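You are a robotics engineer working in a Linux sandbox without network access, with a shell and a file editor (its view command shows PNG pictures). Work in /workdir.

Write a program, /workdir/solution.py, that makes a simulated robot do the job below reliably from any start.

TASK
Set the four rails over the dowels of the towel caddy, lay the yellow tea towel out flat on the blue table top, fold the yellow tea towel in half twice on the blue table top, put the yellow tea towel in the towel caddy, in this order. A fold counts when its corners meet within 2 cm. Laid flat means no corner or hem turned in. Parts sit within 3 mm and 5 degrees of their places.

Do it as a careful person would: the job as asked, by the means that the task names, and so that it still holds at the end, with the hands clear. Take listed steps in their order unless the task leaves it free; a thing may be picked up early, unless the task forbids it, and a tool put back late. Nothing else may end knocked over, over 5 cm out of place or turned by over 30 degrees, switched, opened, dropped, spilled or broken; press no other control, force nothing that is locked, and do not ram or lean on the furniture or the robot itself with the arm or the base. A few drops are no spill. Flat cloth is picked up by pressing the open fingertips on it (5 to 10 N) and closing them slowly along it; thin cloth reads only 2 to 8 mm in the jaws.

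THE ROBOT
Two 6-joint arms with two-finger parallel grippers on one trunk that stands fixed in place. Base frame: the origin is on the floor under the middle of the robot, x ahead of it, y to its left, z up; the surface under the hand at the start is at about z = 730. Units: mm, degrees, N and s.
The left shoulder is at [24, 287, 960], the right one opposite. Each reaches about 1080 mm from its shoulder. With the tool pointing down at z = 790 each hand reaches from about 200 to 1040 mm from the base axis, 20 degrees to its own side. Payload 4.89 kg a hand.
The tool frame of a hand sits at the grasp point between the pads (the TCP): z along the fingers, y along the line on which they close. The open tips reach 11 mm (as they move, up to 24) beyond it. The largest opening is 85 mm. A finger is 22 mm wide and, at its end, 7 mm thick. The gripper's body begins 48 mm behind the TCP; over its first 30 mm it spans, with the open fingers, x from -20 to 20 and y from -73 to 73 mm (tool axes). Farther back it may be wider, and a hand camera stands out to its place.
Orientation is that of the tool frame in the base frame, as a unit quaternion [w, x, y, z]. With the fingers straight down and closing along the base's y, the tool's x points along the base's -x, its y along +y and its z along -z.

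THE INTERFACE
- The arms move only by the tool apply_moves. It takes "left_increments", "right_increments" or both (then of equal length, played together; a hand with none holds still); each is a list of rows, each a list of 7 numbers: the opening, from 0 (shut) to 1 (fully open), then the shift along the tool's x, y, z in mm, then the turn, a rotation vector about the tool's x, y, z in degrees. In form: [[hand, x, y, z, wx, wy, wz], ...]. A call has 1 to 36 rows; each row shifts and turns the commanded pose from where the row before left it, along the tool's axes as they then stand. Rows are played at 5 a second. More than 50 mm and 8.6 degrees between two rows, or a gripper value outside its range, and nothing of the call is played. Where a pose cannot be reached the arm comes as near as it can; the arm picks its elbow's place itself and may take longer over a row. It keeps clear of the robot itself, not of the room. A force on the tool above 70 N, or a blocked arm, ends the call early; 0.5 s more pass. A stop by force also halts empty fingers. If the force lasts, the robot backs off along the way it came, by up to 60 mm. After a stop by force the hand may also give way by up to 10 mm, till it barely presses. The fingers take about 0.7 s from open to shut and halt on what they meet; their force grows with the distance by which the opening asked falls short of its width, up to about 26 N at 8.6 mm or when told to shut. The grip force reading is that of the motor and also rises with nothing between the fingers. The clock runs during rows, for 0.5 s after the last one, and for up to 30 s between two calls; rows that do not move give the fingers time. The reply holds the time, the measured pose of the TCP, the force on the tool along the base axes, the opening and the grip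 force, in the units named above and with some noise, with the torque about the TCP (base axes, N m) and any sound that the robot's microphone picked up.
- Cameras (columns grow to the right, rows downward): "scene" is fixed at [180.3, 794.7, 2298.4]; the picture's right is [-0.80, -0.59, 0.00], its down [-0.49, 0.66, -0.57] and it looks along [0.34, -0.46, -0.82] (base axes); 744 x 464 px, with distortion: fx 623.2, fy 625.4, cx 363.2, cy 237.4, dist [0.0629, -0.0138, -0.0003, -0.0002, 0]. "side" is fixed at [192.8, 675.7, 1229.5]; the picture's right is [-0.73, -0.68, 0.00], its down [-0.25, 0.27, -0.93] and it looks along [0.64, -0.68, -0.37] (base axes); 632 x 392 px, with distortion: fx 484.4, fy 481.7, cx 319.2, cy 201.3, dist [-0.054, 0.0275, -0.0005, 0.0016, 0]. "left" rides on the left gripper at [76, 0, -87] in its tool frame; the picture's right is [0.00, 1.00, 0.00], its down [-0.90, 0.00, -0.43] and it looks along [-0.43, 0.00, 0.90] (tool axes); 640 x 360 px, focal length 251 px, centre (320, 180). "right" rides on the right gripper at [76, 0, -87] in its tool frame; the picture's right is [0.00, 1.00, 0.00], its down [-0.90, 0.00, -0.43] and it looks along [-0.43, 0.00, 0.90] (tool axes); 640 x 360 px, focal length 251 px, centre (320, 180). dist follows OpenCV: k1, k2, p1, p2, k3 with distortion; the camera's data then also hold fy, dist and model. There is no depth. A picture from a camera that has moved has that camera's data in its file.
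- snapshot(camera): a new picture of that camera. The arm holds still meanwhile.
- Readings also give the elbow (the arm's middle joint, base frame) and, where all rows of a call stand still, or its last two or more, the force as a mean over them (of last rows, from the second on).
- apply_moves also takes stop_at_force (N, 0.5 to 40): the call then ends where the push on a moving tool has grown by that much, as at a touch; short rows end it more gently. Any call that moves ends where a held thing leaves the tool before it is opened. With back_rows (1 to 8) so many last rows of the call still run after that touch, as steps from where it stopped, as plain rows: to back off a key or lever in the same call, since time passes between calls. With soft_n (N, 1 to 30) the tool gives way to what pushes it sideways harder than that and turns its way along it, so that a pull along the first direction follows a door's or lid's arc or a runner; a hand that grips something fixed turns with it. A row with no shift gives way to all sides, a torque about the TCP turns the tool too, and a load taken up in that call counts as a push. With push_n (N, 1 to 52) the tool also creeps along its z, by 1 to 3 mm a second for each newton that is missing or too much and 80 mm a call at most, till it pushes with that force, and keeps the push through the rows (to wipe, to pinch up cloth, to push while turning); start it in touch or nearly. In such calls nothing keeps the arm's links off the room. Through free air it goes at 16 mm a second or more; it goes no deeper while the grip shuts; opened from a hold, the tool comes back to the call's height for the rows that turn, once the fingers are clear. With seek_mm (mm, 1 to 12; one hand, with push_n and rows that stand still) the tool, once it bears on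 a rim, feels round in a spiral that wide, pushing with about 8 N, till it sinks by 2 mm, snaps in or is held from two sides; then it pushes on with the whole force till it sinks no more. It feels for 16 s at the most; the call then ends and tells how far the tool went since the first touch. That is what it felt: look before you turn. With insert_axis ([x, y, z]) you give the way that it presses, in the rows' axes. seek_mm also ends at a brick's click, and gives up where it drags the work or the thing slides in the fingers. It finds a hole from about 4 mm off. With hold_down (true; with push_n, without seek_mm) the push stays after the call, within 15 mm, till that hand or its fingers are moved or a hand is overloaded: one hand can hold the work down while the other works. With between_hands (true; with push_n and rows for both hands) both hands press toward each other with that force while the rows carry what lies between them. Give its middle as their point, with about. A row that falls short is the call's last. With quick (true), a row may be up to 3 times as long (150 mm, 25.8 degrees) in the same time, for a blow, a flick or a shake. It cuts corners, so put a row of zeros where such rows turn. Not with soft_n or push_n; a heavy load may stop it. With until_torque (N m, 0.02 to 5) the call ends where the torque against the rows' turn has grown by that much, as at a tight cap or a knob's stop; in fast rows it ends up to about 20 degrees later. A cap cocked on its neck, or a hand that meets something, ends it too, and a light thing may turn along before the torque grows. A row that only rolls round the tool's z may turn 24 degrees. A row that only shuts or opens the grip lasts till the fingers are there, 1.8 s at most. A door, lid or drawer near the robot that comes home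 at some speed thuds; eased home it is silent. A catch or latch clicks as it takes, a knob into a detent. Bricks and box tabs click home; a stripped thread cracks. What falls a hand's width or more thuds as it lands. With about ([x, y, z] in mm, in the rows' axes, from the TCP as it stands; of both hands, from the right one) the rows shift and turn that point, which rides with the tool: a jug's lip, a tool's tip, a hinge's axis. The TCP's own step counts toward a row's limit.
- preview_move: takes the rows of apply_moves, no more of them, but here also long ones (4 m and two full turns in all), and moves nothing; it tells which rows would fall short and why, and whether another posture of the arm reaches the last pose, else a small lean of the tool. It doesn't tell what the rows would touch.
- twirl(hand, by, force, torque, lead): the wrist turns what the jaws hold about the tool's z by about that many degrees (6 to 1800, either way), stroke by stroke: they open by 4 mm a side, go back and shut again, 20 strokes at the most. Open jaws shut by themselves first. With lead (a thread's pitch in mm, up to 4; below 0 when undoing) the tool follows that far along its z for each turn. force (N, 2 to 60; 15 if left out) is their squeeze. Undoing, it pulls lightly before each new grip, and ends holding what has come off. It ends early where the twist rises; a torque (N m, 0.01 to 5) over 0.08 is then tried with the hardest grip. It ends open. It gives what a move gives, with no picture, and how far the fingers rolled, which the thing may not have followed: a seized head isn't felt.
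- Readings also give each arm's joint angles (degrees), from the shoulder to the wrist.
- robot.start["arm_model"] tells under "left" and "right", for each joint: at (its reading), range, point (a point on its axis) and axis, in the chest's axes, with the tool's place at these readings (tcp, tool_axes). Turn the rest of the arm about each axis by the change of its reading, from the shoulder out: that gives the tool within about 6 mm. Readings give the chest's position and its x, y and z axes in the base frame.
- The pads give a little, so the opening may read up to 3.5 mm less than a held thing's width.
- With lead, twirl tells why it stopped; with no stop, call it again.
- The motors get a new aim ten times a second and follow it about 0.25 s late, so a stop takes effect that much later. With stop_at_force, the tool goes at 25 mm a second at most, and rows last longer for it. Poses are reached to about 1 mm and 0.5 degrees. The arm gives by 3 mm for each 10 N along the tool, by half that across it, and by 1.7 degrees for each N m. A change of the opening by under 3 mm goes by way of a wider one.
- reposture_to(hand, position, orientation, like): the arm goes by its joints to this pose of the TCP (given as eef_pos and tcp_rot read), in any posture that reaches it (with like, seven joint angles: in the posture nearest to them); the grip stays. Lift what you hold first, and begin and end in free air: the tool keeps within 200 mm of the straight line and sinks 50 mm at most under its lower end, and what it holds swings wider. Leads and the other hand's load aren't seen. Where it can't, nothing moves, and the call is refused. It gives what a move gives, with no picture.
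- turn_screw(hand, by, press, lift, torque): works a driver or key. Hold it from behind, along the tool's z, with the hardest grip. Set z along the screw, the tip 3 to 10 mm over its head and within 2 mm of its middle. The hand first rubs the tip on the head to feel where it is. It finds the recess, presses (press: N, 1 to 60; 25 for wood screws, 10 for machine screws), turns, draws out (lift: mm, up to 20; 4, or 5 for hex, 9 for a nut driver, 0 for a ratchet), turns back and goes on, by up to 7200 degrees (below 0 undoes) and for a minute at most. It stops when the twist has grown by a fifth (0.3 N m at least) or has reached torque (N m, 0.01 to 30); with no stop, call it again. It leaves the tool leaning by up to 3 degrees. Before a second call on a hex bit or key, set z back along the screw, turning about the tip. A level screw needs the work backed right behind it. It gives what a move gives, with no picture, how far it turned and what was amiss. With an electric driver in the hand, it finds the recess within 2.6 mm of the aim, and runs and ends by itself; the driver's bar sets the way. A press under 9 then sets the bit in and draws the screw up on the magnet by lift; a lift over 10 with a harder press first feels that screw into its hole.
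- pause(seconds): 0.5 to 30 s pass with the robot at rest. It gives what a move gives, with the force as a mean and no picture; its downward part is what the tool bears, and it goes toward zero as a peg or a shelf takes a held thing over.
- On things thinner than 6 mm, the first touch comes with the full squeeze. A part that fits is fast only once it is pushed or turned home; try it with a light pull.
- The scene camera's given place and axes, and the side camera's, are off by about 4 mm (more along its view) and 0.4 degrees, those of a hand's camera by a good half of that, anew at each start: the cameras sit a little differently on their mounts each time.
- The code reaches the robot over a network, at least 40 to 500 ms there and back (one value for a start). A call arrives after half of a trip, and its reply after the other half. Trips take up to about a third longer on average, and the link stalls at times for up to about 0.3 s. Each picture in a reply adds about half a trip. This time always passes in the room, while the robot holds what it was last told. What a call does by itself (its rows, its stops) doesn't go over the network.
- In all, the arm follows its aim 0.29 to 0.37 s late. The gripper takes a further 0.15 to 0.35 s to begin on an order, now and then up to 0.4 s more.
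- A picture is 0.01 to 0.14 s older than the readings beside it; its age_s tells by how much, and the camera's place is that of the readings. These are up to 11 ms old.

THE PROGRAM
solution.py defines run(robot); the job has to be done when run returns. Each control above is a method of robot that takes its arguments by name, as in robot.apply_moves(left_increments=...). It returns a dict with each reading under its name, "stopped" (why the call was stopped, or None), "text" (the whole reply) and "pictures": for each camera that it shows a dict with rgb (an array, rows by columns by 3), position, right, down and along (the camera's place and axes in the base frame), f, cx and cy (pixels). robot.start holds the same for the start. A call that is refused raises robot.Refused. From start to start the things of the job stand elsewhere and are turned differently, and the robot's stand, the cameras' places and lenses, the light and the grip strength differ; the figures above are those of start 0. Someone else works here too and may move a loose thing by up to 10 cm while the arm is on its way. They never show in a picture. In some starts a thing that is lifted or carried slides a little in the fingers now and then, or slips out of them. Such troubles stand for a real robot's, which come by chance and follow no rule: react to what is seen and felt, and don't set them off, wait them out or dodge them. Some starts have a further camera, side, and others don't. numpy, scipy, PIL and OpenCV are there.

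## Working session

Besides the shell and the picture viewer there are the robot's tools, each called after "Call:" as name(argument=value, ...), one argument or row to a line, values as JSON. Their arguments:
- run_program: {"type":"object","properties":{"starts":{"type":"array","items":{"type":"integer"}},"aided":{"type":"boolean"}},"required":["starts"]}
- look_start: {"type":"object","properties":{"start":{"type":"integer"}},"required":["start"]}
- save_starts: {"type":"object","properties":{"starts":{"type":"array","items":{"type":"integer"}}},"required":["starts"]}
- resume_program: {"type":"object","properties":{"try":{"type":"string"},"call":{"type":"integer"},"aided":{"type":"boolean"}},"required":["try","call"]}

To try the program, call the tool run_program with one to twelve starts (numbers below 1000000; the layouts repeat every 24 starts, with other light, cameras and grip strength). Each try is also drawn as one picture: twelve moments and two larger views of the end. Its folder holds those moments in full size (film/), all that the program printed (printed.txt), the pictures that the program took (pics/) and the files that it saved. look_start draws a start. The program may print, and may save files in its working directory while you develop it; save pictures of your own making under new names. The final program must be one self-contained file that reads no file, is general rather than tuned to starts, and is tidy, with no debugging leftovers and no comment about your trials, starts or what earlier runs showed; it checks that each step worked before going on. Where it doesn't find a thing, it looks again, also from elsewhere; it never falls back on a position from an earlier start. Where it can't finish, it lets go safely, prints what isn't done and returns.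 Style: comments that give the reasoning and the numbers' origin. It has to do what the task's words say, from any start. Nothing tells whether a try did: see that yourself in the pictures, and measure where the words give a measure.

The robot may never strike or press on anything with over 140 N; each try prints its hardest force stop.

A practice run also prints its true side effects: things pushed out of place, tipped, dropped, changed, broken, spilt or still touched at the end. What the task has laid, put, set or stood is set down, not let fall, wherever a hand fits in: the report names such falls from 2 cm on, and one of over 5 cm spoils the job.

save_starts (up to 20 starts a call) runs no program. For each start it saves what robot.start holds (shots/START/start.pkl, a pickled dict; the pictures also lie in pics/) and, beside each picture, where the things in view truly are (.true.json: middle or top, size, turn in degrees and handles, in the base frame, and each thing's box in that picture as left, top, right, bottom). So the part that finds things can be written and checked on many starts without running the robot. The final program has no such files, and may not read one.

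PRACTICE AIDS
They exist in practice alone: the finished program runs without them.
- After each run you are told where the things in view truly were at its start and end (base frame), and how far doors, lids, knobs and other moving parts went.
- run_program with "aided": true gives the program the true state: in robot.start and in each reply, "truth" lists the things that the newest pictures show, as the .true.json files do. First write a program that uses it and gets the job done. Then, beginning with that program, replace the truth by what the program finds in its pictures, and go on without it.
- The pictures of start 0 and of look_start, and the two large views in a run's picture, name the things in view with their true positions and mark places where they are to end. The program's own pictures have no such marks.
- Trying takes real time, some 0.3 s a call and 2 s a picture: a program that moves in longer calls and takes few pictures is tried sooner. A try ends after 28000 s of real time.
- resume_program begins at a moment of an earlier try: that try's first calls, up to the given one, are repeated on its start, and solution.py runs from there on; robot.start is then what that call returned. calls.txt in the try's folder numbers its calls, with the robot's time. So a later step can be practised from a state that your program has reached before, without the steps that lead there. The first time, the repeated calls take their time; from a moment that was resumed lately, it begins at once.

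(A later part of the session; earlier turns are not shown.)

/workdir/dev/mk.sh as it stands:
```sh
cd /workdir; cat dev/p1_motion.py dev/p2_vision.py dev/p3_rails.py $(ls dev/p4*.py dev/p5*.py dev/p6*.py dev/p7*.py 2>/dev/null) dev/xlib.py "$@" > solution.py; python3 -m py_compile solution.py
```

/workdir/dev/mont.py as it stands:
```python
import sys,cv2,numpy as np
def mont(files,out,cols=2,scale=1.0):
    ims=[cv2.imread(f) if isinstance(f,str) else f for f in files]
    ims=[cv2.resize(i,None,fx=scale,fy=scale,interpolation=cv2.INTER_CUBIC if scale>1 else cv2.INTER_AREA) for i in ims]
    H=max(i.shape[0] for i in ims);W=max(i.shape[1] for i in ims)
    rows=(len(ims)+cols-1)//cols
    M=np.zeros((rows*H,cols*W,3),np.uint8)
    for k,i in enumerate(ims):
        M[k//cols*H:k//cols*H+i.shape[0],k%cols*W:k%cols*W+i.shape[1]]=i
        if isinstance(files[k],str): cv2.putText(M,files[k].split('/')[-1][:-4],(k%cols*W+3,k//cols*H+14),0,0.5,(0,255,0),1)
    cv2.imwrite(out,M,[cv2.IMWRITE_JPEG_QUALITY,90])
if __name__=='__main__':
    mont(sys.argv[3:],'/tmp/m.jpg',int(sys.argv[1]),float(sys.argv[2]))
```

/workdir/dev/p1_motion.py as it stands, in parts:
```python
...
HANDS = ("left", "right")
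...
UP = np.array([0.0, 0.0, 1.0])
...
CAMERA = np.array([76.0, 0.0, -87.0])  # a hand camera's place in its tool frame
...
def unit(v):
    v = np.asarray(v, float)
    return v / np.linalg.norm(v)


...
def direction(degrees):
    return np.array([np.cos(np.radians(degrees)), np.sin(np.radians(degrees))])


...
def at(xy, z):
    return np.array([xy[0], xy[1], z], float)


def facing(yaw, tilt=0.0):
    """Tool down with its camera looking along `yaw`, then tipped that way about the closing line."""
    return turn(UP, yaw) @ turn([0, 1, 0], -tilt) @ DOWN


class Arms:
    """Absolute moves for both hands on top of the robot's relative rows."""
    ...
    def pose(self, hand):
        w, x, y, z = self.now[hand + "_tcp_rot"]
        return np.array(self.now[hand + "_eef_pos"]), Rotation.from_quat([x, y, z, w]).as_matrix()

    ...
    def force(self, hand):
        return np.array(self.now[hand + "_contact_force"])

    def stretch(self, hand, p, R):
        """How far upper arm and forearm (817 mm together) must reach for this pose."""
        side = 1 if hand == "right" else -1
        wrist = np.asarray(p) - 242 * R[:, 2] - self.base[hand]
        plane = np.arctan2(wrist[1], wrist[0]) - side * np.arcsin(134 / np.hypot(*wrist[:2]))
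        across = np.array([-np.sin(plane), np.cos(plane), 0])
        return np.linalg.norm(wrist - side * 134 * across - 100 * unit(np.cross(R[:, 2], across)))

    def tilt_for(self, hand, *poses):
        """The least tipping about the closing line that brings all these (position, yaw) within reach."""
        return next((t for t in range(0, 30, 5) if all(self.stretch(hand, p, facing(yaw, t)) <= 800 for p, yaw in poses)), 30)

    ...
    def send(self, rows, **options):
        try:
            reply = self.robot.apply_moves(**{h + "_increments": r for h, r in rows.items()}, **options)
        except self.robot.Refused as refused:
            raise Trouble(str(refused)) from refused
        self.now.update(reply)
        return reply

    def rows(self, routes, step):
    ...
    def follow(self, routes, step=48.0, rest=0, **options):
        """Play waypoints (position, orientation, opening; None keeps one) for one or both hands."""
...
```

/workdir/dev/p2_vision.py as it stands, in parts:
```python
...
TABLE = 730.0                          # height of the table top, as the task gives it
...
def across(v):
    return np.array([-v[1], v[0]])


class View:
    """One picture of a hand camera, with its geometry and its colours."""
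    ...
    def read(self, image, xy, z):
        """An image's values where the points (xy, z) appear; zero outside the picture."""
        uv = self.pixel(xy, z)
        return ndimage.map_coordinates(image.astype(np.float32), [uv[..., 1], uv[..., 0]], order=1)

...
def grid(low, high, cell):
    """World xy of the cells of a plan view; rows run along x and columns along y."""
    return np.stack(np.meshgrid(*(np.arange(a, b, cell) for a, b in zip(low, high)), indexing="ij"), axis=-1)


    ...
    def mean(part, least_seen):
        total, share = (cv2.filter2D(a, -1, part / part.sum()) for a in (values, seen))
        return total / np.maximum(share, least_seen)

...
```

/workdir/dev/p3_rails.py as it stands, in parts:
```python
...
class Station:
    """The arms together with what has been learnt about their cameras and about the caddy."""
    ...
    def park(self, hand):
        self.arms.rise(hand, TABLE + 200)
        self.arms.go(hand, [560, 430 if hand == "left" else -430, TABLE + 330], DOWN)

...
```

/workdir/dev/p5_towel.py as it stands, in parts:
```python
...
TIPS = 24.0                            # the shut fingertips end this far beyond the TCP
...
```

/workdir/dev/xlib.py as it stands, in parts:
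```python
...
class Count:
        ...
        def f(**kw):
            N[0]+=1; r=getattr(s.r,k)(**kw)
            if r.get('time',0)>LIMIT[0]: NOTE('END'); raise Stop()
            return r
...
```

View /tmp/m.jpg

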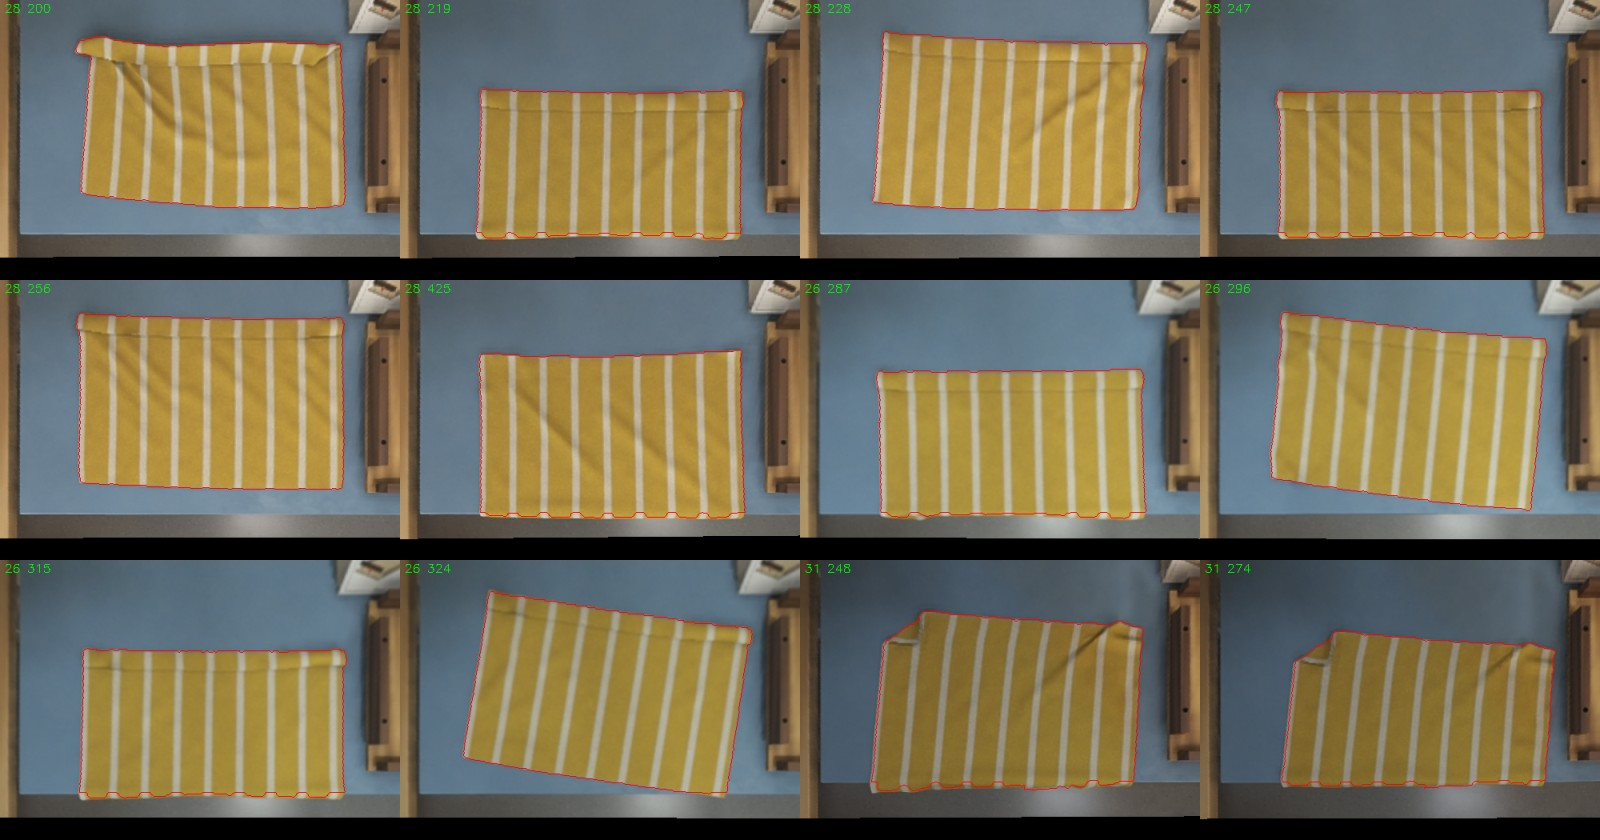

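```bash
cd /workdir; cat > /tmp/ps.py <<'E'
import glob,re,sys,numpy as np,json
for d in sorted(glob.glob('runs/%s_*'%sys.argv[1])):
    L=open(d+'/notes.log').read().split('\n'); M=open(d+'/moves.log').read().split('\n')
    def mv(n,h):
        for l in M:
            m=re.search(r'\] \S+ \S+ \S+ (\d+) ',l)
            if l.startswith(h) and m and int(m[1])==n:
                b=re.findall(r'\[([^\]]*)\]',l); return [np.array([float(x) for x in re.split('[ ,]+',s.strip())]) for s in b[:3]]
    for i,l in enumerate(L):
        if 'TRUE hung' in l:
            n=int(l[1:l.index(']')]); C=np.array(json.loads(l.split()[3])); top=C[np.argsort(-C[:,2])[:2]]; top=top[np.argsort(-top[:,1])]
            s=next((x for x in L[i:] if 'SEEN' in x),None)
            if not s: continue
            a,b=mv(n-1,'left'),mv(n-1,'right'); e,f=mv(n+1,'left'),mv(n+1,'right')
            if a is None or e is None: continue
            T=L[L.index(s)+1]; C2=np.array(json.loads(T.split()[2])); far=np.sort(C2[:,0])[2:]
            print(d[5:],n,'over L',(top[0]-a[1]).round(),'R',(top[1]-b[1]).round(),'end',e[1][[0,2]],f[1][[0,2]],'far',far,'FLAP' if far.max()<e[1][0] else '')
E
python3 /tmp/ps.py 044;python3 /tmp/ps.py 045; grep -h "top " runs/045_*/notes.log | tr '\n' ';'
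```

```text
044_start0 100 over L [ 0.  2. -3.] R [-0. -5.  1.] end [859.2 766.1] [859.5 767.6] far [888 891] 
044_start0 137 over L [0. 6. 0.] R [-0.  4. -4.] end [859.4 768.6] [860.3 768. ] far [822 825] FLAP
044_start0 165 over L [ 0.  5. -3.] R [-0. -3. -6.] end [861.  767.3] [860.3 768. ] far [888 891] 
044_start1 100 over L [  0.  11. -11.] R [ 0. -2.  0.] end [858.4 768.1] [855.9 765.4] far [868 905] 
044_start1 128 over L [  0.   2. -17.] R [ 0. -7. -8.] end [859.3 767. ] [853.8 766.3] far [870 870] 
044_start1 165 over L [ 0.  6. -4.] R [ 0. -3. -1.] end [858.3 769. ] [856.7 765.6] far [887 896] 
044_start11 138 over L [ 1.  7. -8.] R [ 0.  1. -0.] end [859.8 767.3] [860.1 768.8] far [874 890] 
044_start14 93 over L [ -0.   9. -12.] R [ 0. -9. -9.] end [859.1 769.7] [856.7 766.9] far [873 874] 
044_start15 102 over L [-0.  6. -6.] R [ 0. -2. -0.] end [858.9 767.9] [859.5 768.1] far [886 891] 
044_start15 130 over L [ 0.  3. -9.] R [-0. -7. -6.] end [859.1 767.5] [859.8 769.4] far [873 887] 
044_start15 158 over L [-0.  7. -7.] R [ 0. -4. -0.] end [858.6 768.9] [859.  767.3] far [874 891] 
044_start2 104 over L [ 0. 11. -3.] R [ 0.  1. -0.] end [859.  768.5] [856.1 766.5] far [885 902] 
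044_start2 141 over L [  0.   1. -11.] R [ 0. -6. -8.] end [859. 765.] [855.  766.7] far [868 870] 
044_start2 178 over L [ 0.  6. -8.] R [ -0.   1. -22.] end [860.4 768.2] [857.1 767.5] far [848 876] 
044_start3 197 over L [-0.  3. -4.] R [-0. -7. -9.] end [858.  769.3] [853.4 766.3] far [872 888] 
044_start3 234 over L [-1. -5.  1.] R [ -5.  -1. -41.] end [858.1 767.8] [853.7 766.8] far [816 842] FLAP
044_start6 96 over L [ 0. 10. -4.] R [-0. -5. -0.] end [859.8 768.1] [858.5 766.2] far [889 889] 
044_start6 124 over L [ -1.   5. -10.] R [-0. -5. -5.] end [859.3 768.3] [860. 767.] far [869 901] 
045_start25 215 over L [ 0.  8. -3.] R [-0.  1. -2.] end [857.7 767.7] [852.7 764.6] far [888 889] 
045_start25 354 over L [ -0. -10.   4.] R [-0. 13.  3.] end [857.8 768.9] [854.1 766.7] far [821 862] 
045_start25 391 over L [-0. -0. -2.] R [-0.  1. -2.] end [857.1 766.9] [852.9 767.4] far [819 822] FLAP
045_start25 419 over L [-0.  3.  1.] R [ -0.  -1. -10.] end [857.3 768.1] [853.9 768. ] far [874 888] 
045_start26 281 over L [-0.  6. -4.] R [ 0.  4. -1.] end [860.4 767.6] [854.1 768.6] far [822 823] FLAP
045_start26 309 over L [-0. -8.  5.] R [ 1. -1. -5.] end [860.4 767. ] [856.1 767.2] far [824 825] FLAP
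045_start26 346 over L [-0.  2.  1.] R [ 0.  5. -6.] end [860.1 767.9] [855.6 767. ] far [818 825] FLAP
045_start26 469 over L [-0.  5. -0.] R [-0.  3. -1.] end [859.6 769. ] [857.2 765.6] far [823 826] FLAP
045_start27 278 over L [-1.  3.  0.] R [ 0.  2. -3.] end [860.  768.7] [854.2 765.6] far [822 824] FLAP
045_start27 306 over L [ 0. -6. -3.] R [ -1.  -5. -15.] end [859.1 768.9] [854.  767.4] far [877 888] 
045_start28 213 over L [-0. -2.  1.] R [-0.  8. -0.] end [860.  768.6] [859.7 768.3] far [822 826] FLAP
045_start28 241 over L [ 0.  5. -1.] R [ 0. 13. -1.] end [859.9 767.8] [859.1 768.3] far [822 823] FLAP
045_start28 269 over L [ 0. -4. -2.] R [ 0.  7. -5.] end [860.2 768.2] [860.2 767.7] far [821 824] FLAP
045_start28 419 over L [-0.  4. -7.] R [ 0.  2. -2.] end [859.6 768.3] [858.5 769.3] far [884 885] 
045_start29 219 over L [ 0. 11. -3.] R [-0.  4.  0.] end [860.3 767.9] [856.5 766.4] far [887 895] 
045_start29 352 over L [-1.  4. -1.] R [ 0. -2. -6.] end [859.9 767. ] [856.4 769.2] far [825 881] 
045_start29 380 over L [-0. -1. -3.] R [ 0. -8. -2.] end [860.1 767.7] [855.4 767.7] far [885 891] 
045_start30 401 over L [ -0. -17. -13.] R [0. 4. 8.] end [861.7 769.4] [859.9 769.3] far [871 888] 
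045_start32 293 over L [ 0. -1. -6.] R [0. 6. 1.] end [859.8 768.8] [855.  765.6] far [820 822] FLAP
045_start32 330 over L [ -0.   6. -11.] R [-0.  5. -2.] end [859.3 769.9] [855.4 767.1] far [874 890] 
045_start35 336 over L [-0. 12. -8.] R [ 0.  4. -2.] end [859.  767.6] [859.4 769.6] far [873 891] 
045_start36 252 over L [-0. -5. -7.] R [ 0. -6. -5.] end [859.6 769. ] [854.5 767.7] far [884 888] 
[136] top 582 99 749;[281] top 582 99 749;[215] top 585 97 749;[133] top 584 104 748;[367] top 585 106 748;[128] top 585 -1 649;[138] top 585 98 748;[280] top 585 98 748;[164] top 583 0 652;[292] top 584 2 650;[188] top 562 -3 651;[213] top 584 99 747;[395] top 584 99 747;[137] top 584 106 750;[287] top 585 108 750;[243] top 585 -98 550;[391] top 585 -98 550;[137] top 585 99 747;[313] top 585 99 747;
```

```bash
cd /workdir; cat > dev/ex25.py <<'E'
def main(robot):
    st=Station(robot); a=st.arms; st.park('left'); h='right'
    def P(x,z,t): R=facing(0,t); return at((x,190),TABLE+z)-TIPS*R[:,2],R
    for t in (15,):
        a.follow({h:[(*P(700,60,t),0)]},rest=2)
        for x in (740,780,820,850,870):
            a.follow({h:[P(x,60,t)]},step=12); print('air',t,x,round(a.stretch(h,*P(x,60,t))),(a.pose(h)[0]-a.aim[h][0]).round(1),a.force(h))
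    for t,step,f in ((15,12,6),(30,12,6),(15,6,6),(15,12,10)):
        a.follow({h:[(*P(742,60,t),0),P(742,25,t)]})
        a.follow({h:[P(742,-25,t)]},step=6,stop_at_force=3); z=a.pose(h)[0][2]-P(742,0,t)[0][2]
        t0=a.now['time']; r=a.send(a.rows({h:[P(851,z-1,t)]},step)[0],push_n=f); a.aim[h]=a.pose(h)
        print(t,step,f,'stretch',round(a.stretch(h,*P(851,0,t))),'touch',round(z,1),'end',(a.pose(h)[0]-P(851,z,t)[0]).round(1),a.force(h),round(a.now['time']-t0,1), r['text'][:0])
        if t==15 and step==12 and f==6: print(r['text'][:500])
        a.follow({h:[(None,)]},rest=3,push_n=f); print('   then',(a.pose(h)[0]-P(851,z,t)[0]).round(1),a.force(h))
        a.follow({h:[P(851,60,t)]})
E
sh dev/mk.sh dev/ex25.py
```

```text
(no output)
```

Call:
run_program(
  starts=[1],
  aided=true,
)

```text
start 1: the program ran to its end; ended at 13 s after 7 calls; force stops 0; side effects: none; picture: runs/046_start1/film.png
truly, at the start (base frame, mm): caddy rail middle [797.0, -193.0, 750.0], turned 0.0 degrees; caddy rail middle [757.0, -230.0, 750.0], turned -2.0 degrees; caddy rail middle [775.0, -413.0, 750.0], turned -39.0 degrees; caddy rail middle [794.0, -295.0, 750.0], turned -1.0 degrees; yellow tea towel middle [823.0, 409.0, 753.0], its own corners [[873.0, 494.0, 731.0], [917.0, 377.0, 732.0], [849.0, 350.0, 805.0], [769.0, 504.0, 731.0]], 23% lying open; blue table top top [860.0, 110.0, 730.0], turned -90.0 degrees; towel caddy top [785.0, -25.0, 742.0], turned -90.0 degrees; towel caddy middle [785.0, -25.0, 743.0], turned -90.0 degrees
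truly, at the end (base frame, mm): caddy rail middle [797.0, -193.0, 750.0], turned 0.0 degrees; caddy rail middle [757.0, -230.0, 750.0], turned -2.0 degrees; caddy rail middle [775.0, -413.0, 750.0], turned -39.0 degrees; caddy rail middle [794.0, -295.0, 750.0], turned -1.0 degrees; yellow tea towel middle [823.0, 409.0, 753.0], its own corners [[873.0, 494.0, 731.0], [917.0, 377.0, 732.0], [849.0, 350.0, 805.0], [769.0, 504.0, 731.0]], 23% lying open; blue table top top [860.0, 110.0, 730.0], turned -90.0 degrees; towel caddy top [785.0, -25.0, 742.0], turned -90.0 degrees; towel caddy middle [785.0, -25.0, 743.0], turned -90.0 degrees; caddy leaflet middle [1044.0, -80.0, 870.0], turned -90.0 degrees
air 15 740 758 [0.  0.6 0.4] [0.5 0.3 1. ]
air 15 780 787 [ 0.7 -0.2  0.4] [0.3 0.4 1.3]
air 15 820 817 [ 0.8 -1.5 -0.5] [-0.3  1.1 -0.3]
CRASH Trouble('right hand out of reach, approached as far as the arm can: row 1 (row 1: joint 3 at its end (1 is at the shoulder); short by 9.0 mm and 0.0 d 7
```

```bash
cd /workdir; cat > dev/ex25.py <<'E'
def main(robot):
    st=Station(robot); a=st.arms; st.park('left'); h='right'
    def P(x,z,t,yaw=0): R=facing(yaw,t); return at((x,190),TABLE+z)-TIPS*R[:,2],R
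    for t,yaw,step,f in ((30,0,12,6),(40,0,12,6),(24,35,12,6),(35,35,12,6),(30,0,6,6),(30,0,12,10)):
        a.follow({h:[(*P(742,60,t,yaw),0),P(742,25,t,yaw)]})
        a.follow({h:[P(742,-25,t,yaw)]},step=6,stop_at_force=3); z=a.pose(h)[0][2]-P(742,0,t,yaw)[0][2]
        t0=a.now['time']; r=a.send(a.rows({h:[P(851,z-1,t,yaw)]},step)[0],push_n=f); a.aim[h]=a.pose(h)
        print(t,yaw,step,f,'stretch',round(a.stretch(h,*P(851,0,t,yaw))),'touch',round(z,1),'end',(a.pose(h)[0]-P(851,z,t,yaw)[0]).round(1),a.force(h),round(a.now['time']-t0,1), r['stopped'])
        if t==30 and step==12 and f==6: print(r['text'][:300])
        a.follow({h:[(None,)]},rest=3,push_n=f); print('   then',(a.pose(h)[0]-P(851,z,t,yaw)[0]).round(1),a.force(h))
        a.follow({h:[P(851,60,t,yaw)]})
E
sh dev/mk.sh dev/ex25.py; python3 - <<'E'
exec(open('/workdir/dev/p1_motion.py').read())
a=Arms.__new__(Arms); a.base={"left": np.array([60., 420, 960]), "right": np.array([60., -420, 960])}
for t,yaw in ((20,0),(25,0),(30,0),(40,0),(24,35),(35,35)):
    R=facing(yaw,t); print(t,yaw,round(a.stretch('right',at((851,190),730)-24*R[:,2],R)))
E
```

```text
20 0 823
25 0 810
30 0 798
40 0 781
24 35 790
35 35 757
```

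Call:
run_program(
  starts=[1],
  aided=true,
)

```text
start 1: the program ran to its end; ended at 63 s after 32 calls; force stops 0; side effects: none; picture: runs/047_start1/film.png
truly, at the start (base frame, mm): caddy rail middle [797.0, -193.0, 750.0], turned 0.0 degrees; caddy rail middle [757.0, -230.0, 750.0], turned -2.0 degrees; caddy rail middle [775.0, -413.0, 750.0], turned -39.0 degrees; caddy rail middle [794.0, -295.0, 750.0], turned -1.0 degrees; yellow tea towel middle [823.0, 409.0, 753.0], its own corners [[873.0, 494.0, 731.0], [917.0, 377.0, 732.0], [849.0, 350.0, 805.0], [769.0, 504.0, 731.0]], 23% lying open; blue table top top [860.0, 110.0, 730.0], turned -90.0 degrees; towel caddy top [785.0, -25.0, 742.0], turned -90.0 degrees; towel caddy middle [785.0, -25.0, 743.0], turned -90.0 degrees
truly, at the end (base frame, mm): caddy rail middle [797.0, -193.0, 750.0], turned 0.0 degrees; caddy rail middle [757.0, -230.0, 750.0], turned -2.0 degrees; caddy rail middle [775.0, -413.0, 750.0], turned -39.0 degrees; caddy rail middle [794.0, -295.0, 750.0], turned -1.0 degrees; yellow tea towel middle [823.0, 409.0, 753.0], its own corners [[873.0, 494.0, 731.0], [917.0, 377.0, 732.0], [849.0, 350.0, 805.0], [769.0, 504.0, 731.0]], 23% lying open; blue table top top [860.0, 110.0, 730.0], turned -90.0 degrees; towel caddy top [785.0, -25.0, 742.0], turned -90.0 degrees; towel caddy middle [785.0, -25.0, 743.0], turned -90.0 degrees; caddy leaflet middle [1044.0, -80.0, 870.0], turned -90.0 degrees
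30 0 12 6 stretch 798 touch 5.3 end [-2.2  0.3  1.9] [-0.5  1.7 -0.1] 2.8 None
time: 11.2
left_eef_pos: [558.6, 427.8, 1061.4]
left_tcp_rot: [0.0, 0.0, 1.0, 0.0]
left_contact_force: [-0.1, -0.1, -0.4]
left_torque: [0.01, 0.01, 0.03]
left_grip_width: 85.2
left_grip_force: 0.1
left_joint angles: [-16.5, -0.4, 0.0, 102.4, 102.1, 90.0, -16.5]
left_elbow: [59.4, 411.5, 1387.2]
righ
   then [ 0.5  0.4 -0.1] [-3.  -0.1  5.5]
40 0 12 6 stretch 781 touch 7.0 end [-1.8  1.   0.5] [-0.3  0.5 -0.6] 2.8 None
   then [ 1.1  1.3 -0.1] [-1.8 -0.6  4.6]
24 35 12 6 stretch 790 touch 4.5 end [-0.5 -0.   0. ] [-0.2  0.2  0.1] 2.8 None
   then [ 1.2  1.5 -0.4] [-1.  -0.6  4.1]
35 35 12 6 stretch 757 touch 6.2 end [-2.5 -1.7  2.2] [-0.1 -0.1 -0.3] 2.8 None
   then [-0.   0.1  0. ] [-3.1 -2.4  5.4]
30 0 6 6 stretch 798 touch 5.2 end [-0.9  0.3  0.3] [-1.1 -0.8  2.8] 4.4 None
   then [0.9 0.7 0.2] [-4.2 -1.5  5.3]
30 0 12 10 stretch 798 touch 5.4 end [-2.1 -0.3  0.9] [0.5 0.  0.2] 2.8 None
   then [1.7 1.1 0. ] [-0.7  0.7  7.6]
```

```bash
cd /workdir; cat > dev/ex25.py <<'E'
def main(robot):
    st=Station(robot); a=st.arms; st.park('left'); h='right'
    def P(x,z,t,yaw=0): R=facing(yaw,t); return at((x,190),TABLE+z)-TIPS*R[:,2],R
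    for t,yaw,step,f,dz in ((30,0,12,6,1),(40,0,12,6,1),(30,0,8,6,1),(30,0,12,6,3),(30,0,12,0,2),(30,0,12,0,3.5)):
        a.follow({h:[(*P(742,60,t,yaw),0),P(742,25,t,yaw)]})
        a.follow({h:[P(742,-25,t,yaw)]},step=6,stop_at_force=3); z=a.pose(h)[0][2]-P(742,0,t,yaw)[0][2]
        for x in (790,851):
            o=dict(push_n=f,insert_axis=[float(v) for v in facing(yaw,t).T@-UP]) if f else {}
            a.follow({h:[P(x,z-dz,t,yaw)]},step=step,**o)
            print(t,yaw,step,f,dz,x,'end',(a.pose(h)[0]-P(x,z,t,yaw)[0]).round(1),a.force(h))
        a.follow({h:[P(851,60,t,yaw)]})
E
sh dev/mk.sh dev/ex25.py
```

```text
(no output)
```

Call:
run_program(
  starts=[1],
  aided=true,
)

```text
start 1: the program ran to its end; ended at 56 s after 32 calls; force stops 0; side effects: none; picture: runs/048_start1/film.png
truly, at the start (base frame, mm): caddy rail middle [797.0, -193.0, 750.0], turned 0.0 degrees; caddy rail middle [757.0, -230.0, 750.0], turned -2.0 degrees; caddy rail middle [775.0, -413.0, 750.0], turned -39.0 degrees; caddy rail middle [794.0, -295.0, 750.0], turned -1.0 degrees; yellow tea towel middle [823.0, 409.0, 753.0], its own corners [[873.0, 494.0, 731.0], [917.0, 377.0, 732.0], [849.0, 350.0, 805.0], [769.0, 504.0, 731.0]], 23% lying open; blue table top top [860.0, 110.0, 730.0], turned -90.0 degrees; towel caddy top [785.0, -25.0, 742.0], turned -90.0 degrees; towel caddy middle [785.0, -25.0, 743.0], turned -90.0 degrees
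truly, at the end (base frame, mm): caddy rail middle [797.0, -193.0, 750.0], turned 0.0 degrees; caddy rail middle [757.0, -230.0, 750.0], turned -2.0 degrees; caddy rail middle [775.0, -413.0, 750.0], turned -39.0 degrees; caddy rail middle [794.0, -295.0, 750.0], turned -1.0 degrees; yellow tea towel middle [823.0, 409.0, 753.0], its own corners [[873.0, 494.0, 731.0], [917.0, 377.0, 732.0], [849.0, 350.0, 805.0], [769.0, 504.0, 731.0]], 23% lying open; blue table top top [860.0, 110.0, 730.0], turned -90.0 degrees; towel caddy top [785.0, -25.0, 742.0], turned -90.0 degrees; towel caddy middle [785.0, -25.0, 743.0], turned -90.0 degrees; caddy leaflet middle [1044.0, -80.0, 870.0], turned -90.0 degrees
30 0 12 6 1 790 end [-2.2  0.7  0.1] [-5.  -0.8  8.9]
30 0 12 6 1 851 end [ 0.3 -0.2  0. ] [-5.3  1.   8.3]
40 0 12 6 1 790 end [-1.5  1.4  0. ] [-4.2  0.8  7. ]
40 0 12 6 1 851 end [-0.1 -0.5 -0.1] [-3.4  0.1  6.5]
30 0 8 6 1 790 end [-0.5  0.9 -0.1] [-3.8 -1.1  6.9]
30 0 8 6 1 851 end [-0.8  0.2 -0.5] [-4.3 -0.1  6.5]
30 0 12 6 3 790 end [-1.2  0.8 -0.1] [-4.1  0.1  7.5]
30 0 12 6 3 851 end [-0.5 -0.2 -0.4] [-4.3 -0.8  7.4]
30 0 12 0 2 790 end [-2.5  0.  -0.1] [-2.3 -0.1  5.2]
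30 0 12 0 2 851 end [-2.1  0.5  0. ] [-2.5 -0.7  6.9]
30 0 12 0 3.5 790 end [-1.6 -0.4 -0.2] [-4.6 -0.5  7.7]
30 0 12 0 3.5 851 end [-1.7 -1.8 -0.3] [-4.   0.1  7.5]
```

```bash
cd /workdir; grep -E "^\[(5[6-9]|6[0-9]|7[0-7])\]" runs/045_start33/notes.log | cut -c1-130; echo; grep -E "^\[(7[0-9]|8[0-9]|12[5-9]|13[0-3])\]" runs/045_start31/notes.log | cut -c1-130; echo; sed -n '/^\[7[0-9]\]/,/RAILS/p' runs/045_start35/notes.log | grep -v -E "spot|fit" | cut -c1-130; ls runs/045_start33/pics | grep png | sed -n 20,34p | tr '\n' ' '; grep -n snapshot runs/045_start33/calls.txt | sed -n 20,34p | cut -c1-60
```

```text
[62] spot [ 784. -128.    0.] 0.94
[62] fit [ 784. -128.    0.] [ 784.04 -125.63    0.15] [103 137 103 125] 1.0
[62] standing 4 views 1
[72] spot [ 784. -128.    0.] 0.94
[72] fit [ 784. -128.    0.] [ 784.56 -125.65    0.12] [103 137 103 124] 1.0
[72] standing 4 views 1

[74] side 2 tilt 0 off [0.  0.1] contact [ 0.1 -0.3  0.1]
[79]   seat [ 0.1 -0.3] 0.5
[81] spot [ 780. -128.    0.] 0.75
[83] spot [ 808. -128.    0.] 0.82
[85] spot [ 780. -128.    0.] 0.75
[87] spot [ 808. -128.    0.] 0.77
[89] spot [ 800. -128.    0.] 0.78
[125] spot [ 800. -128.    0.] 0.78
[129] spot [ 780. -128.    0.] 0.74
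[129] fit [ 784.2 -127.8    0.2] [ 784.18 -127.96    0.26] [  0 132   0 134] 1.0
[129] standing 2 views 1

[77] standing 3 views 1
[86] slide -0.6
[98] standing 3 views 2
[108] slide -0.6
[120] standing 3 views 2
[130] slide -1.1
[136] side 2 tilt 0 off [ 0.  -1.4] contact [ 0.4 -1.3  0.2]
[141]   seat [-0.3  0.4] 0.5
[145] standing 2 views 2
[155] slide -1.7
[161] side 1 tilt 0 off [ 1.5 -0. ] contact [ 0.3 -0.3 12.1]
[162]   seek [-0.2  0.2 -1.2]
[167]   seat [-0.4 -0.2] -0.4
[169] standing 1 views 1
[178] slide -1.7
[188] standing 1 views 1
[194] standing 1 views 1
[205] slide -2.2
[215] standing 1 views 1
[225] slide -1.1
[231] side 3 tilt 0 off [ 1. -0.] contact [-0.7 -0.6 14.3]
[232]   seek [ 1.9 -0.1 -0.1]
[237]   seat [-0.6  0.8] -0.1
[237] RAILS 408.0
049_right.png 061_right.png 063_right.png 067_right.png 079_right.png 081_right.png 085_right.png 091_right.png 094_right.png 097_right.png 103_right.png 106_right.png 109_right.png 115_right.png 118_right.png 62:62 117.4 s snapshot
64:64 123.5 s snapshot
67:67 127.9 s snapshot
72:72 135.0 s snapshot
74:74 140.9 s snapshot
77:77 145.2 s snapshot
82:82 152.3 s snapshot
84:84 158.2 s snapshot
87:87 162.7 s snapshot
92:92 169.8 s snapshot
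94:94 176.0 s snapshot
96:96 178.5 s snapshot
101:101 185.6 s snapshot
103:103 191.5 s snapshot
106:106 195.1 s snapshot
```

```bash
cd /workdir; python3 - <<'E'
import sys,glob,re; sys.path.insert(0,'dev')
from mont import mont
def pic(d,call):
    calls=[int(l.split()[0]) for l in open(d+'/calls.txt') if 'snapshot' in l and l[0].isdigit()]
    ps=sorted(glob.glob(d+'/pics/*.png')); ps=[p for p in ps if not p.split('/')[-1].startswith('000')]
    return ps[calls.index(call)] if len(ps)==len(calls) else (len(ps),len(calls))
for d,cs in (('runs/045_start33',(62,64,67)),('runs/045_start31',(81,83,129)),('runs/045_start35',(86,108,178))):
    print([pic(d,c) for c in cs])
E
head -30 runs/045_start33/calls.txt | tr '\n' ';'; ls runs/045_start33/pics | grep png | head -24 | tr '\n' ' '
```

```text
['runs/045_start33/pics/079_right.png', 'runs/045_start33/pics/081_right.png', 'runs/045_start33/pics/085_right.png']
['runs/045_start31/pics/102_right.png', 'runs/045_start31/pics/104_right.png', 'runs/045_start31/pics/158_right.png']
['runs/045_start35/pics/106_right.png', 'runs/045_start35/pics/132_right.png', 'runs/045_start35/pics/210_right.png']
1 1.1 s apply_moves;2 3.1 s apply_moves;3 5.5 s apply_moves;4 5.7 s snapshot;5 9.4 s apply_moves;6 12.1 s apply_moves;7 15.8 s apply_moves;8 16.2 s snapshot;9 19.7 s apply_moves;10 20.0 s snapshot;11 23.5 s apply_moves;12 23.8 s snapshot;13 27.0 s apply_moves;14 27.2 s snapshot;15 30.4 s apply_moves;16 30.7 s snapshot;17 32.7 s apply_moves;18 35.9 s apply_moves;19 38.8 s apply_moves;20 39.2 s snapshot;21 43.2 s apply_moves;22 43.6 s snapshot;23 47.1 s apply_moves;24 47.4 s snapshot;25 51.0 s apply_moves;26 51.3 s snapshot;27 54.8 s apply_moves;28 55.1 s snapshot;29 58.2 s apply_moves;30 58.5 s snapshot;000_left.png 000_right.png 000_scene.png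 000_side.png 005_right.png 010_left.png 013_left.png 015_left.png 018_left.png 020_left.png 026_right.png 028_right.png 031_right.png 033_right.png 036_right.png 038_right.png 041_right.png 043_right.png 046_right.png 049_right.png 061_right.png 063_right.png 067_right.png 079_right.png 
```

```bash
cd /workdir; python3 - <<'E'
import sys; sys.path.insert(0,'dev')
from mont import mont
mont(['runs/045_start33/pics/%s_right.png'%n for n in ('079','081','085')]+['runs/045_start31/pics/%s_right.png'%n for n in ('102','104','158')]+['runs/045_start35/pics/%s_right.png'%n for n in ('106','132','210')],'/tmp/m.jpg',3,0.85)
E
```

```text
(no output)
```

View /tmp/m.jpg

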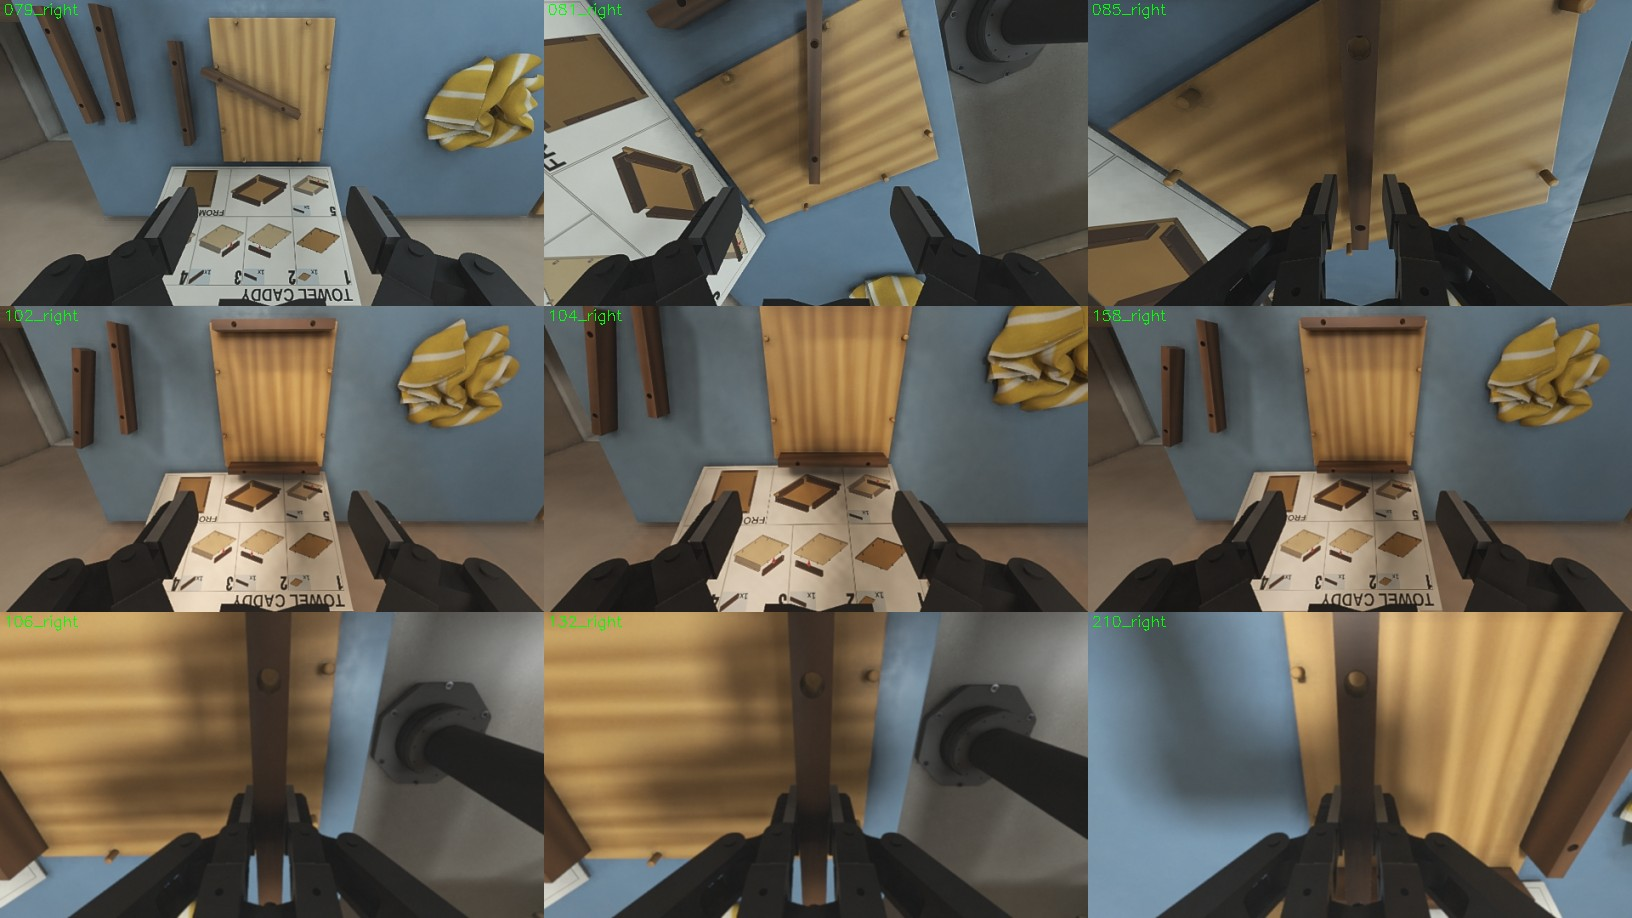

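```bash
cd /workdir; cat runs/045_start35/pics/106_right.json | cut -c1-600; echo; cat > dev/off.py <<'E'
import glob,re,json,sys
exec(open('/workdir/dev/p1_motion.py').read()); exec(open('/workdir/dev/p2_vision.py').read()); exec(open('/workdir/dev/p3_rails.py').read()); exec(open('/workdir/dev/p4_outline.py').read())
sys.path.insert(0,'/workdir/dev')
from mont import mont
np.set_printoptions(suppress=True,linewidth=200)
def NOTE(*a): pass
def load(p):
    j=json.load(open(p[:-4]+'.json')); j['rgb']=cv2.imread(p)[...,::-1]; return j
class Run:
    def __init__(s,d):
        s.d=d; s.notes=open(d+'/notes.log').read().split('\n')
        s.calls=[int(l.split()[0]) for l in open(d+'/calls.txt') if 'snapshot' in l and l[0].isdigit()]
        s.ps=[p for p in sorted(glob.glob(d+'/pics/*.png'),key=lambda p:int(p.split('/')[-1].split('_')[0])) if not p.split('/')[-1].startswith('000')]
        s.mount={h:np.zeros(6) for h in HANDS}; s.col={}
        for l in s.notes:
            if ' CAL ' in l: s.mount[l.split()[2]]=np.array(re.findall(r'\[([^\]]*)\]',l)[2].split(),float)
        for h in HANDS:
            p=next((p for p in s.ps if p.endswith(h+'.png')),None)
            if p: s.col[h]=View(load(p)).table_colour
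    def path(s,call): return s.ps[s.calls.index(call)]
    def view(s,call,opening=85):
        p=s.path(call); h=p.split('_')[-1][:-4]
        return View(load(p),s.mount[h],s.col[h],opening)
def tcp(v):
    j=v.picture; r,d,a=(np.array(j[k]) for k in ('right','down','along'))
    z=-0.43*d+0.9*a; x=-0.9*d-0.43*a; R=np.array([unit(x),r,unit(z)]).T
    return np.array(j['position'])-R@CAMERA,R
E
cat > /tmp/hh.py <<'E'
exec(open('/workdir/dev/off.py').read())
def sc(view, expected, along, z):
    centres = expected + grid([-16, -2], [16.1, 2.1], 0.25) @ np.array([along, across(along)])
    spokes = direction(np.arange(0, 360, 15)).T
    inner, outer = (np.stack([view.read(image, centres[:, :, None] + radius * spokes, z) for image in (view.light, view.light + view.redness)]) for radius in (3.9, 5.1))
    d=np.abs(outer - inner).max(0); out=[]
    for s in (np.minimum(d,0.4).mean(-1),np.minimum(d,0.15).mean(-1)/0.15):
        c=centres[s>s.max()*0.93].mean(0)
        out.append((s.max(),np.median(s),(c-expected)@along))
    return out
rows=[]
for d in sorted(glob.glob('runs/045_*')):
    r=Run(d); end=next((int(l[1:l.index(']')]) for l in r.notes if 'RAILS' in l),90)
    held={int(l[1:l.index(']')]) for l in r.notes if 'slide' in l}
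    for c in r.calls:
        if c>end or c<33 or not r.path(c).endswith('right.png'): continue
        if json.load(open(r.path(c)[:-4]+'.json'))['position'][2]>960: continue
        v=r.view(c,20); p,R=tcp(v); along=unit(-R[:2,0]); tilt=np.degrees(np.arccos(-R[2,2]))
        z=p[2]+4-tilt/4 if c in held else p[2]-32
        o=sc(v,p[:2]-70*along,along,z); n=sc(v,p[:2]-45*along,along,z)
        rows.append((o[0][0],d[-2:],c,c in held,np.round(o,2).tolist(),np.round(n,2)[:,0].tolist()))
rows.sort()
print(len(rows))
for x in rows[:22]+rows[-3:]: print(*x[1:])
print('no-hole max',np.max([x[-1] for x in rows],0),np.percentile([x[-1] for x in rows],90,axis=0))
E
python3 /tmp/hh.py
```

```text
{"position": [678.2, -297.1, 915.1], "right": [-0.9999, 0.0119, 0.0014], "down": [0.0113, 0.9036, 0.4282], "along": [0.0038, 0.4282, -0.9037], "f": 250.8, "cx": 320.0, "cy": 180.0, "age_s": 0.139}

110
33 87 False [[0.15, 0.04, 0.6], [0.82, 0.22, 0.56]] [0.04, 0.28]
33 77 False [[0.16, 0.04, 0.31], [0.81, 0.23, 0.17]] [0.04, 0.27]
35 205 True [[0.16, 0.05, 1.37], [0.77, 0.27, 1.27]] [0.08, 0.33]
33 67 False [[0.16, 0.04, 0.38], [0.83, 0.23, 0.4]] [0.04, 0.29]
35 86 True [[0.18, 0.03, -0.72], [0.9, 0.2, -0.75]] [0.06, 0.27]
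35 225 True [[0.2, 0.04, 0.42], [0.91, 0.27, 0.11]] [0.07, 0.36]
35 178 True [[0.2, 0.05, 0.28], [0.86, 0.28, 0.14]] [0.09, 0.4]
35 108 True [[0.2, 0.03, 0.63], [0.91, 0.2, 0.65]] [0.06, 0.32]
35 130 True [[0.2, 0.03, -1.38], [0.95, 0.2, -1.23]] [0.04, 0.22]
35 47 True [[0.24, 0.04, 0.02], [0.89, 0.25, 0.39]] [0.05, 0.32]
29 68 True [[0.24, 0.04, -0.04], [0.92, 0.24, 0.22]] [0.05, 0.28]
28 67 True [[0.24, 0.05, 1.1], [0.94, 0.24, 1.27]] [0.08, 0.36]
27 65 True [[0.24, 0.03, 0.03], [0.93, 0.21, 0.17]] [0.05, 0.27]
35 126 False [[0.24, 0.04, -0.92], [0.9, 0.22, -1.09]] [0.04, 0.27]
35 104 False [[0.25, 0.04, -0.63], [0.9, 0.22, -0.53]] [0.04, 0.25]
28 110 True [[0.25, 0.05, 0.65], [0.98, 0.26, 0.53]] [0.07, 0.37]
35 221 False [[0.25, 0.04, -1.16], [0.93, 0.26, -1.22]] [0.05, 0.32]
34 120 True [[0.26, 0.05, -1.5], [0.95, 0.26, -1.45]] [0.05, 0.29]
26 121 False [[0.26, 0.04, -0.38], [1.0, 0.22, -0.45]] [0.04, 0.22]
32 137 True [[0.26, 0.04, 0.0], [1.0, 0.22, 0.09]] [0.05, 0.26]
30 94 True [[0.26, 0.04, -0.47], [0.98, 0.22, -0.39]] [0.05, 0.27]
26 143 True [[0.26, 0.04, 0.11], [0.97, 0.22, 0.15]] [0.05, 0.25]
36 39 False [[0.4, 0.06, -0.07], [1.0, 0.27, -0.13]] [0.08, 0.33]
36 43 True [[0.4, 0.05, -2.67], [1.0, 0.27, -2.53]] [0.09, 0.36]
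36 112 False [[0.4, 0.05, -0.4], [1.0, 0.23, -0.63]] [0.05, 0.2]
no-hole max [0.11 0.45] [0.09 0.37]
```

```bash
cd /workdir; cat > /tmp/tp.py <<'E'
exec(open('/workdir/dev/off.py').read())
ims=[]
for d in sorted(glob.glob('runs/045_*')):
    r=Run(d); l=next((l for l in r.notes if '] top' in l),None)
    if not l: continue
    c=int(l[1:l.index(']')]); v=r.view(c); right=float(l.split()[3])
    plan=grid((500,right-100),(700,right+700),2.0)
    img=np.stack([v.read(v.rgb[...,k],plan,TABLE) for k in (2,1,0)],-1).astype(np.uint8)
    w=v.read(v.redness+v.yellowness,plan,TABLE); li=v.read(v.light,plan,TABLE)
    print(d[-2:],l,'warm',np.median(w[20:55:2,60:300],1).round(2)[5:],'light',np.median(li[20:55:2,60:300],1).round(1)[8:15])
    ims.append(img[::-1,::-1]); ims.append(cv2.cvtColor(((w<0.2)*255).astype(np.uint8),cv2.COLOR_GRAY2BGR)[::-1,::-1])
mont(ims,'/tmp/m.jpg',4,1)
E
python3 /tmp/tp.py
```

```text
25 [136] top 582 99 749 warm [0.   0.37 0.37 0.37 0.37 0.36 0.26 0.05 0.02 0.02 0.02 0.02 0.02] light [0.1 0.1 0.1 0.1 0.1 0.1 0.1]
26 [215] top 585 97 749 warm [0.   0.34 0.34 0.35 0.35 0.34 0.23 0.07 0.03 0.03 0.03 0.03 0.03] light [-0.1 -0.1 -0.1  0.   0.1  0.1  0.1]
27 [133] top 584 104 748 warm [0.36 0.36 0.36 0.36 0.36 0.35 0.23 0.05 0.03 0.03 0.03 0.03 0.02] light [-0.1 -0.1 -0.1 -0.   0.1  0.1  0.1]
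28 [128] top 585 -1 649 warm [ 0.33  0.33  0.33  0.33  0.33  0.32  0.19  0.01 -0.01 -0.02 -0.02 -0.01 -0.01] light [0.1 0.1 0.1 0.2 0.4 0.3 0.3]
29 [138] top 585 98 748 warm [0.   0.36 0.36 0.37 0.36 0.35 0.22 0.08 0.06 0.06 0.06 0.06 0.06] light [-0.1 -0.1 -0.1 -0.   0.1  0.1  0.1]
30 [164] top 583 0 652 warm [ 0.33  0.33  0.33  0.33  0.33  0.31  0.16  0.   -0.03 -0.03 -0.03 -0.03 -0.03] light [-0.  -0.  -0.   0.1  0.4  0.3  0.3]
31 [188] top 562 -3 651 warm [ 0.26  0.26  0.25  0.25  0.25  0.25  0.11 -0.06 -0.09 -0.09 -0.1  -0.1  -0.1 ] light [0.  0.  0.  0.1 0.3 0.3 0.3]
32 [213] top 584 99 747 warm [ 0.35  0.35  0.35  0.35  0.35  0.33  0.16  0.01 -0.01 -0.01 -0.01 -0.01 -0.01] light [0.1 0.1 0.1 0.2 0.3 0.3 0.3]
34 [137] top 584 106 750 warm [0.38 0.39 0.38 0.38 0.38 0.36 0.17 0.03 0.01 0.   0.   0.   0.  ] light [ 0.   0.  -0.   0.1  0.3  0.3  0.3]
35 [243] top 585 -98 550 warm [0.35 0.35 0.35 0.35 0.35 0.34 0.21 0.06 0.04 0.03 0.04 0.04 0.03] light [0.  0.  0.  0.1 0.2 0.2 0.2]
36 [137] top 585 99 747 warm [ 0.36  0.36  0.36  0.36  0.36  0.34  0.17  0.01 -0.01 -0.01 -0.01 -0.01 -0.01] light [-0.  -0.  -0.   0.1  0.3  0.3  0.3]
```

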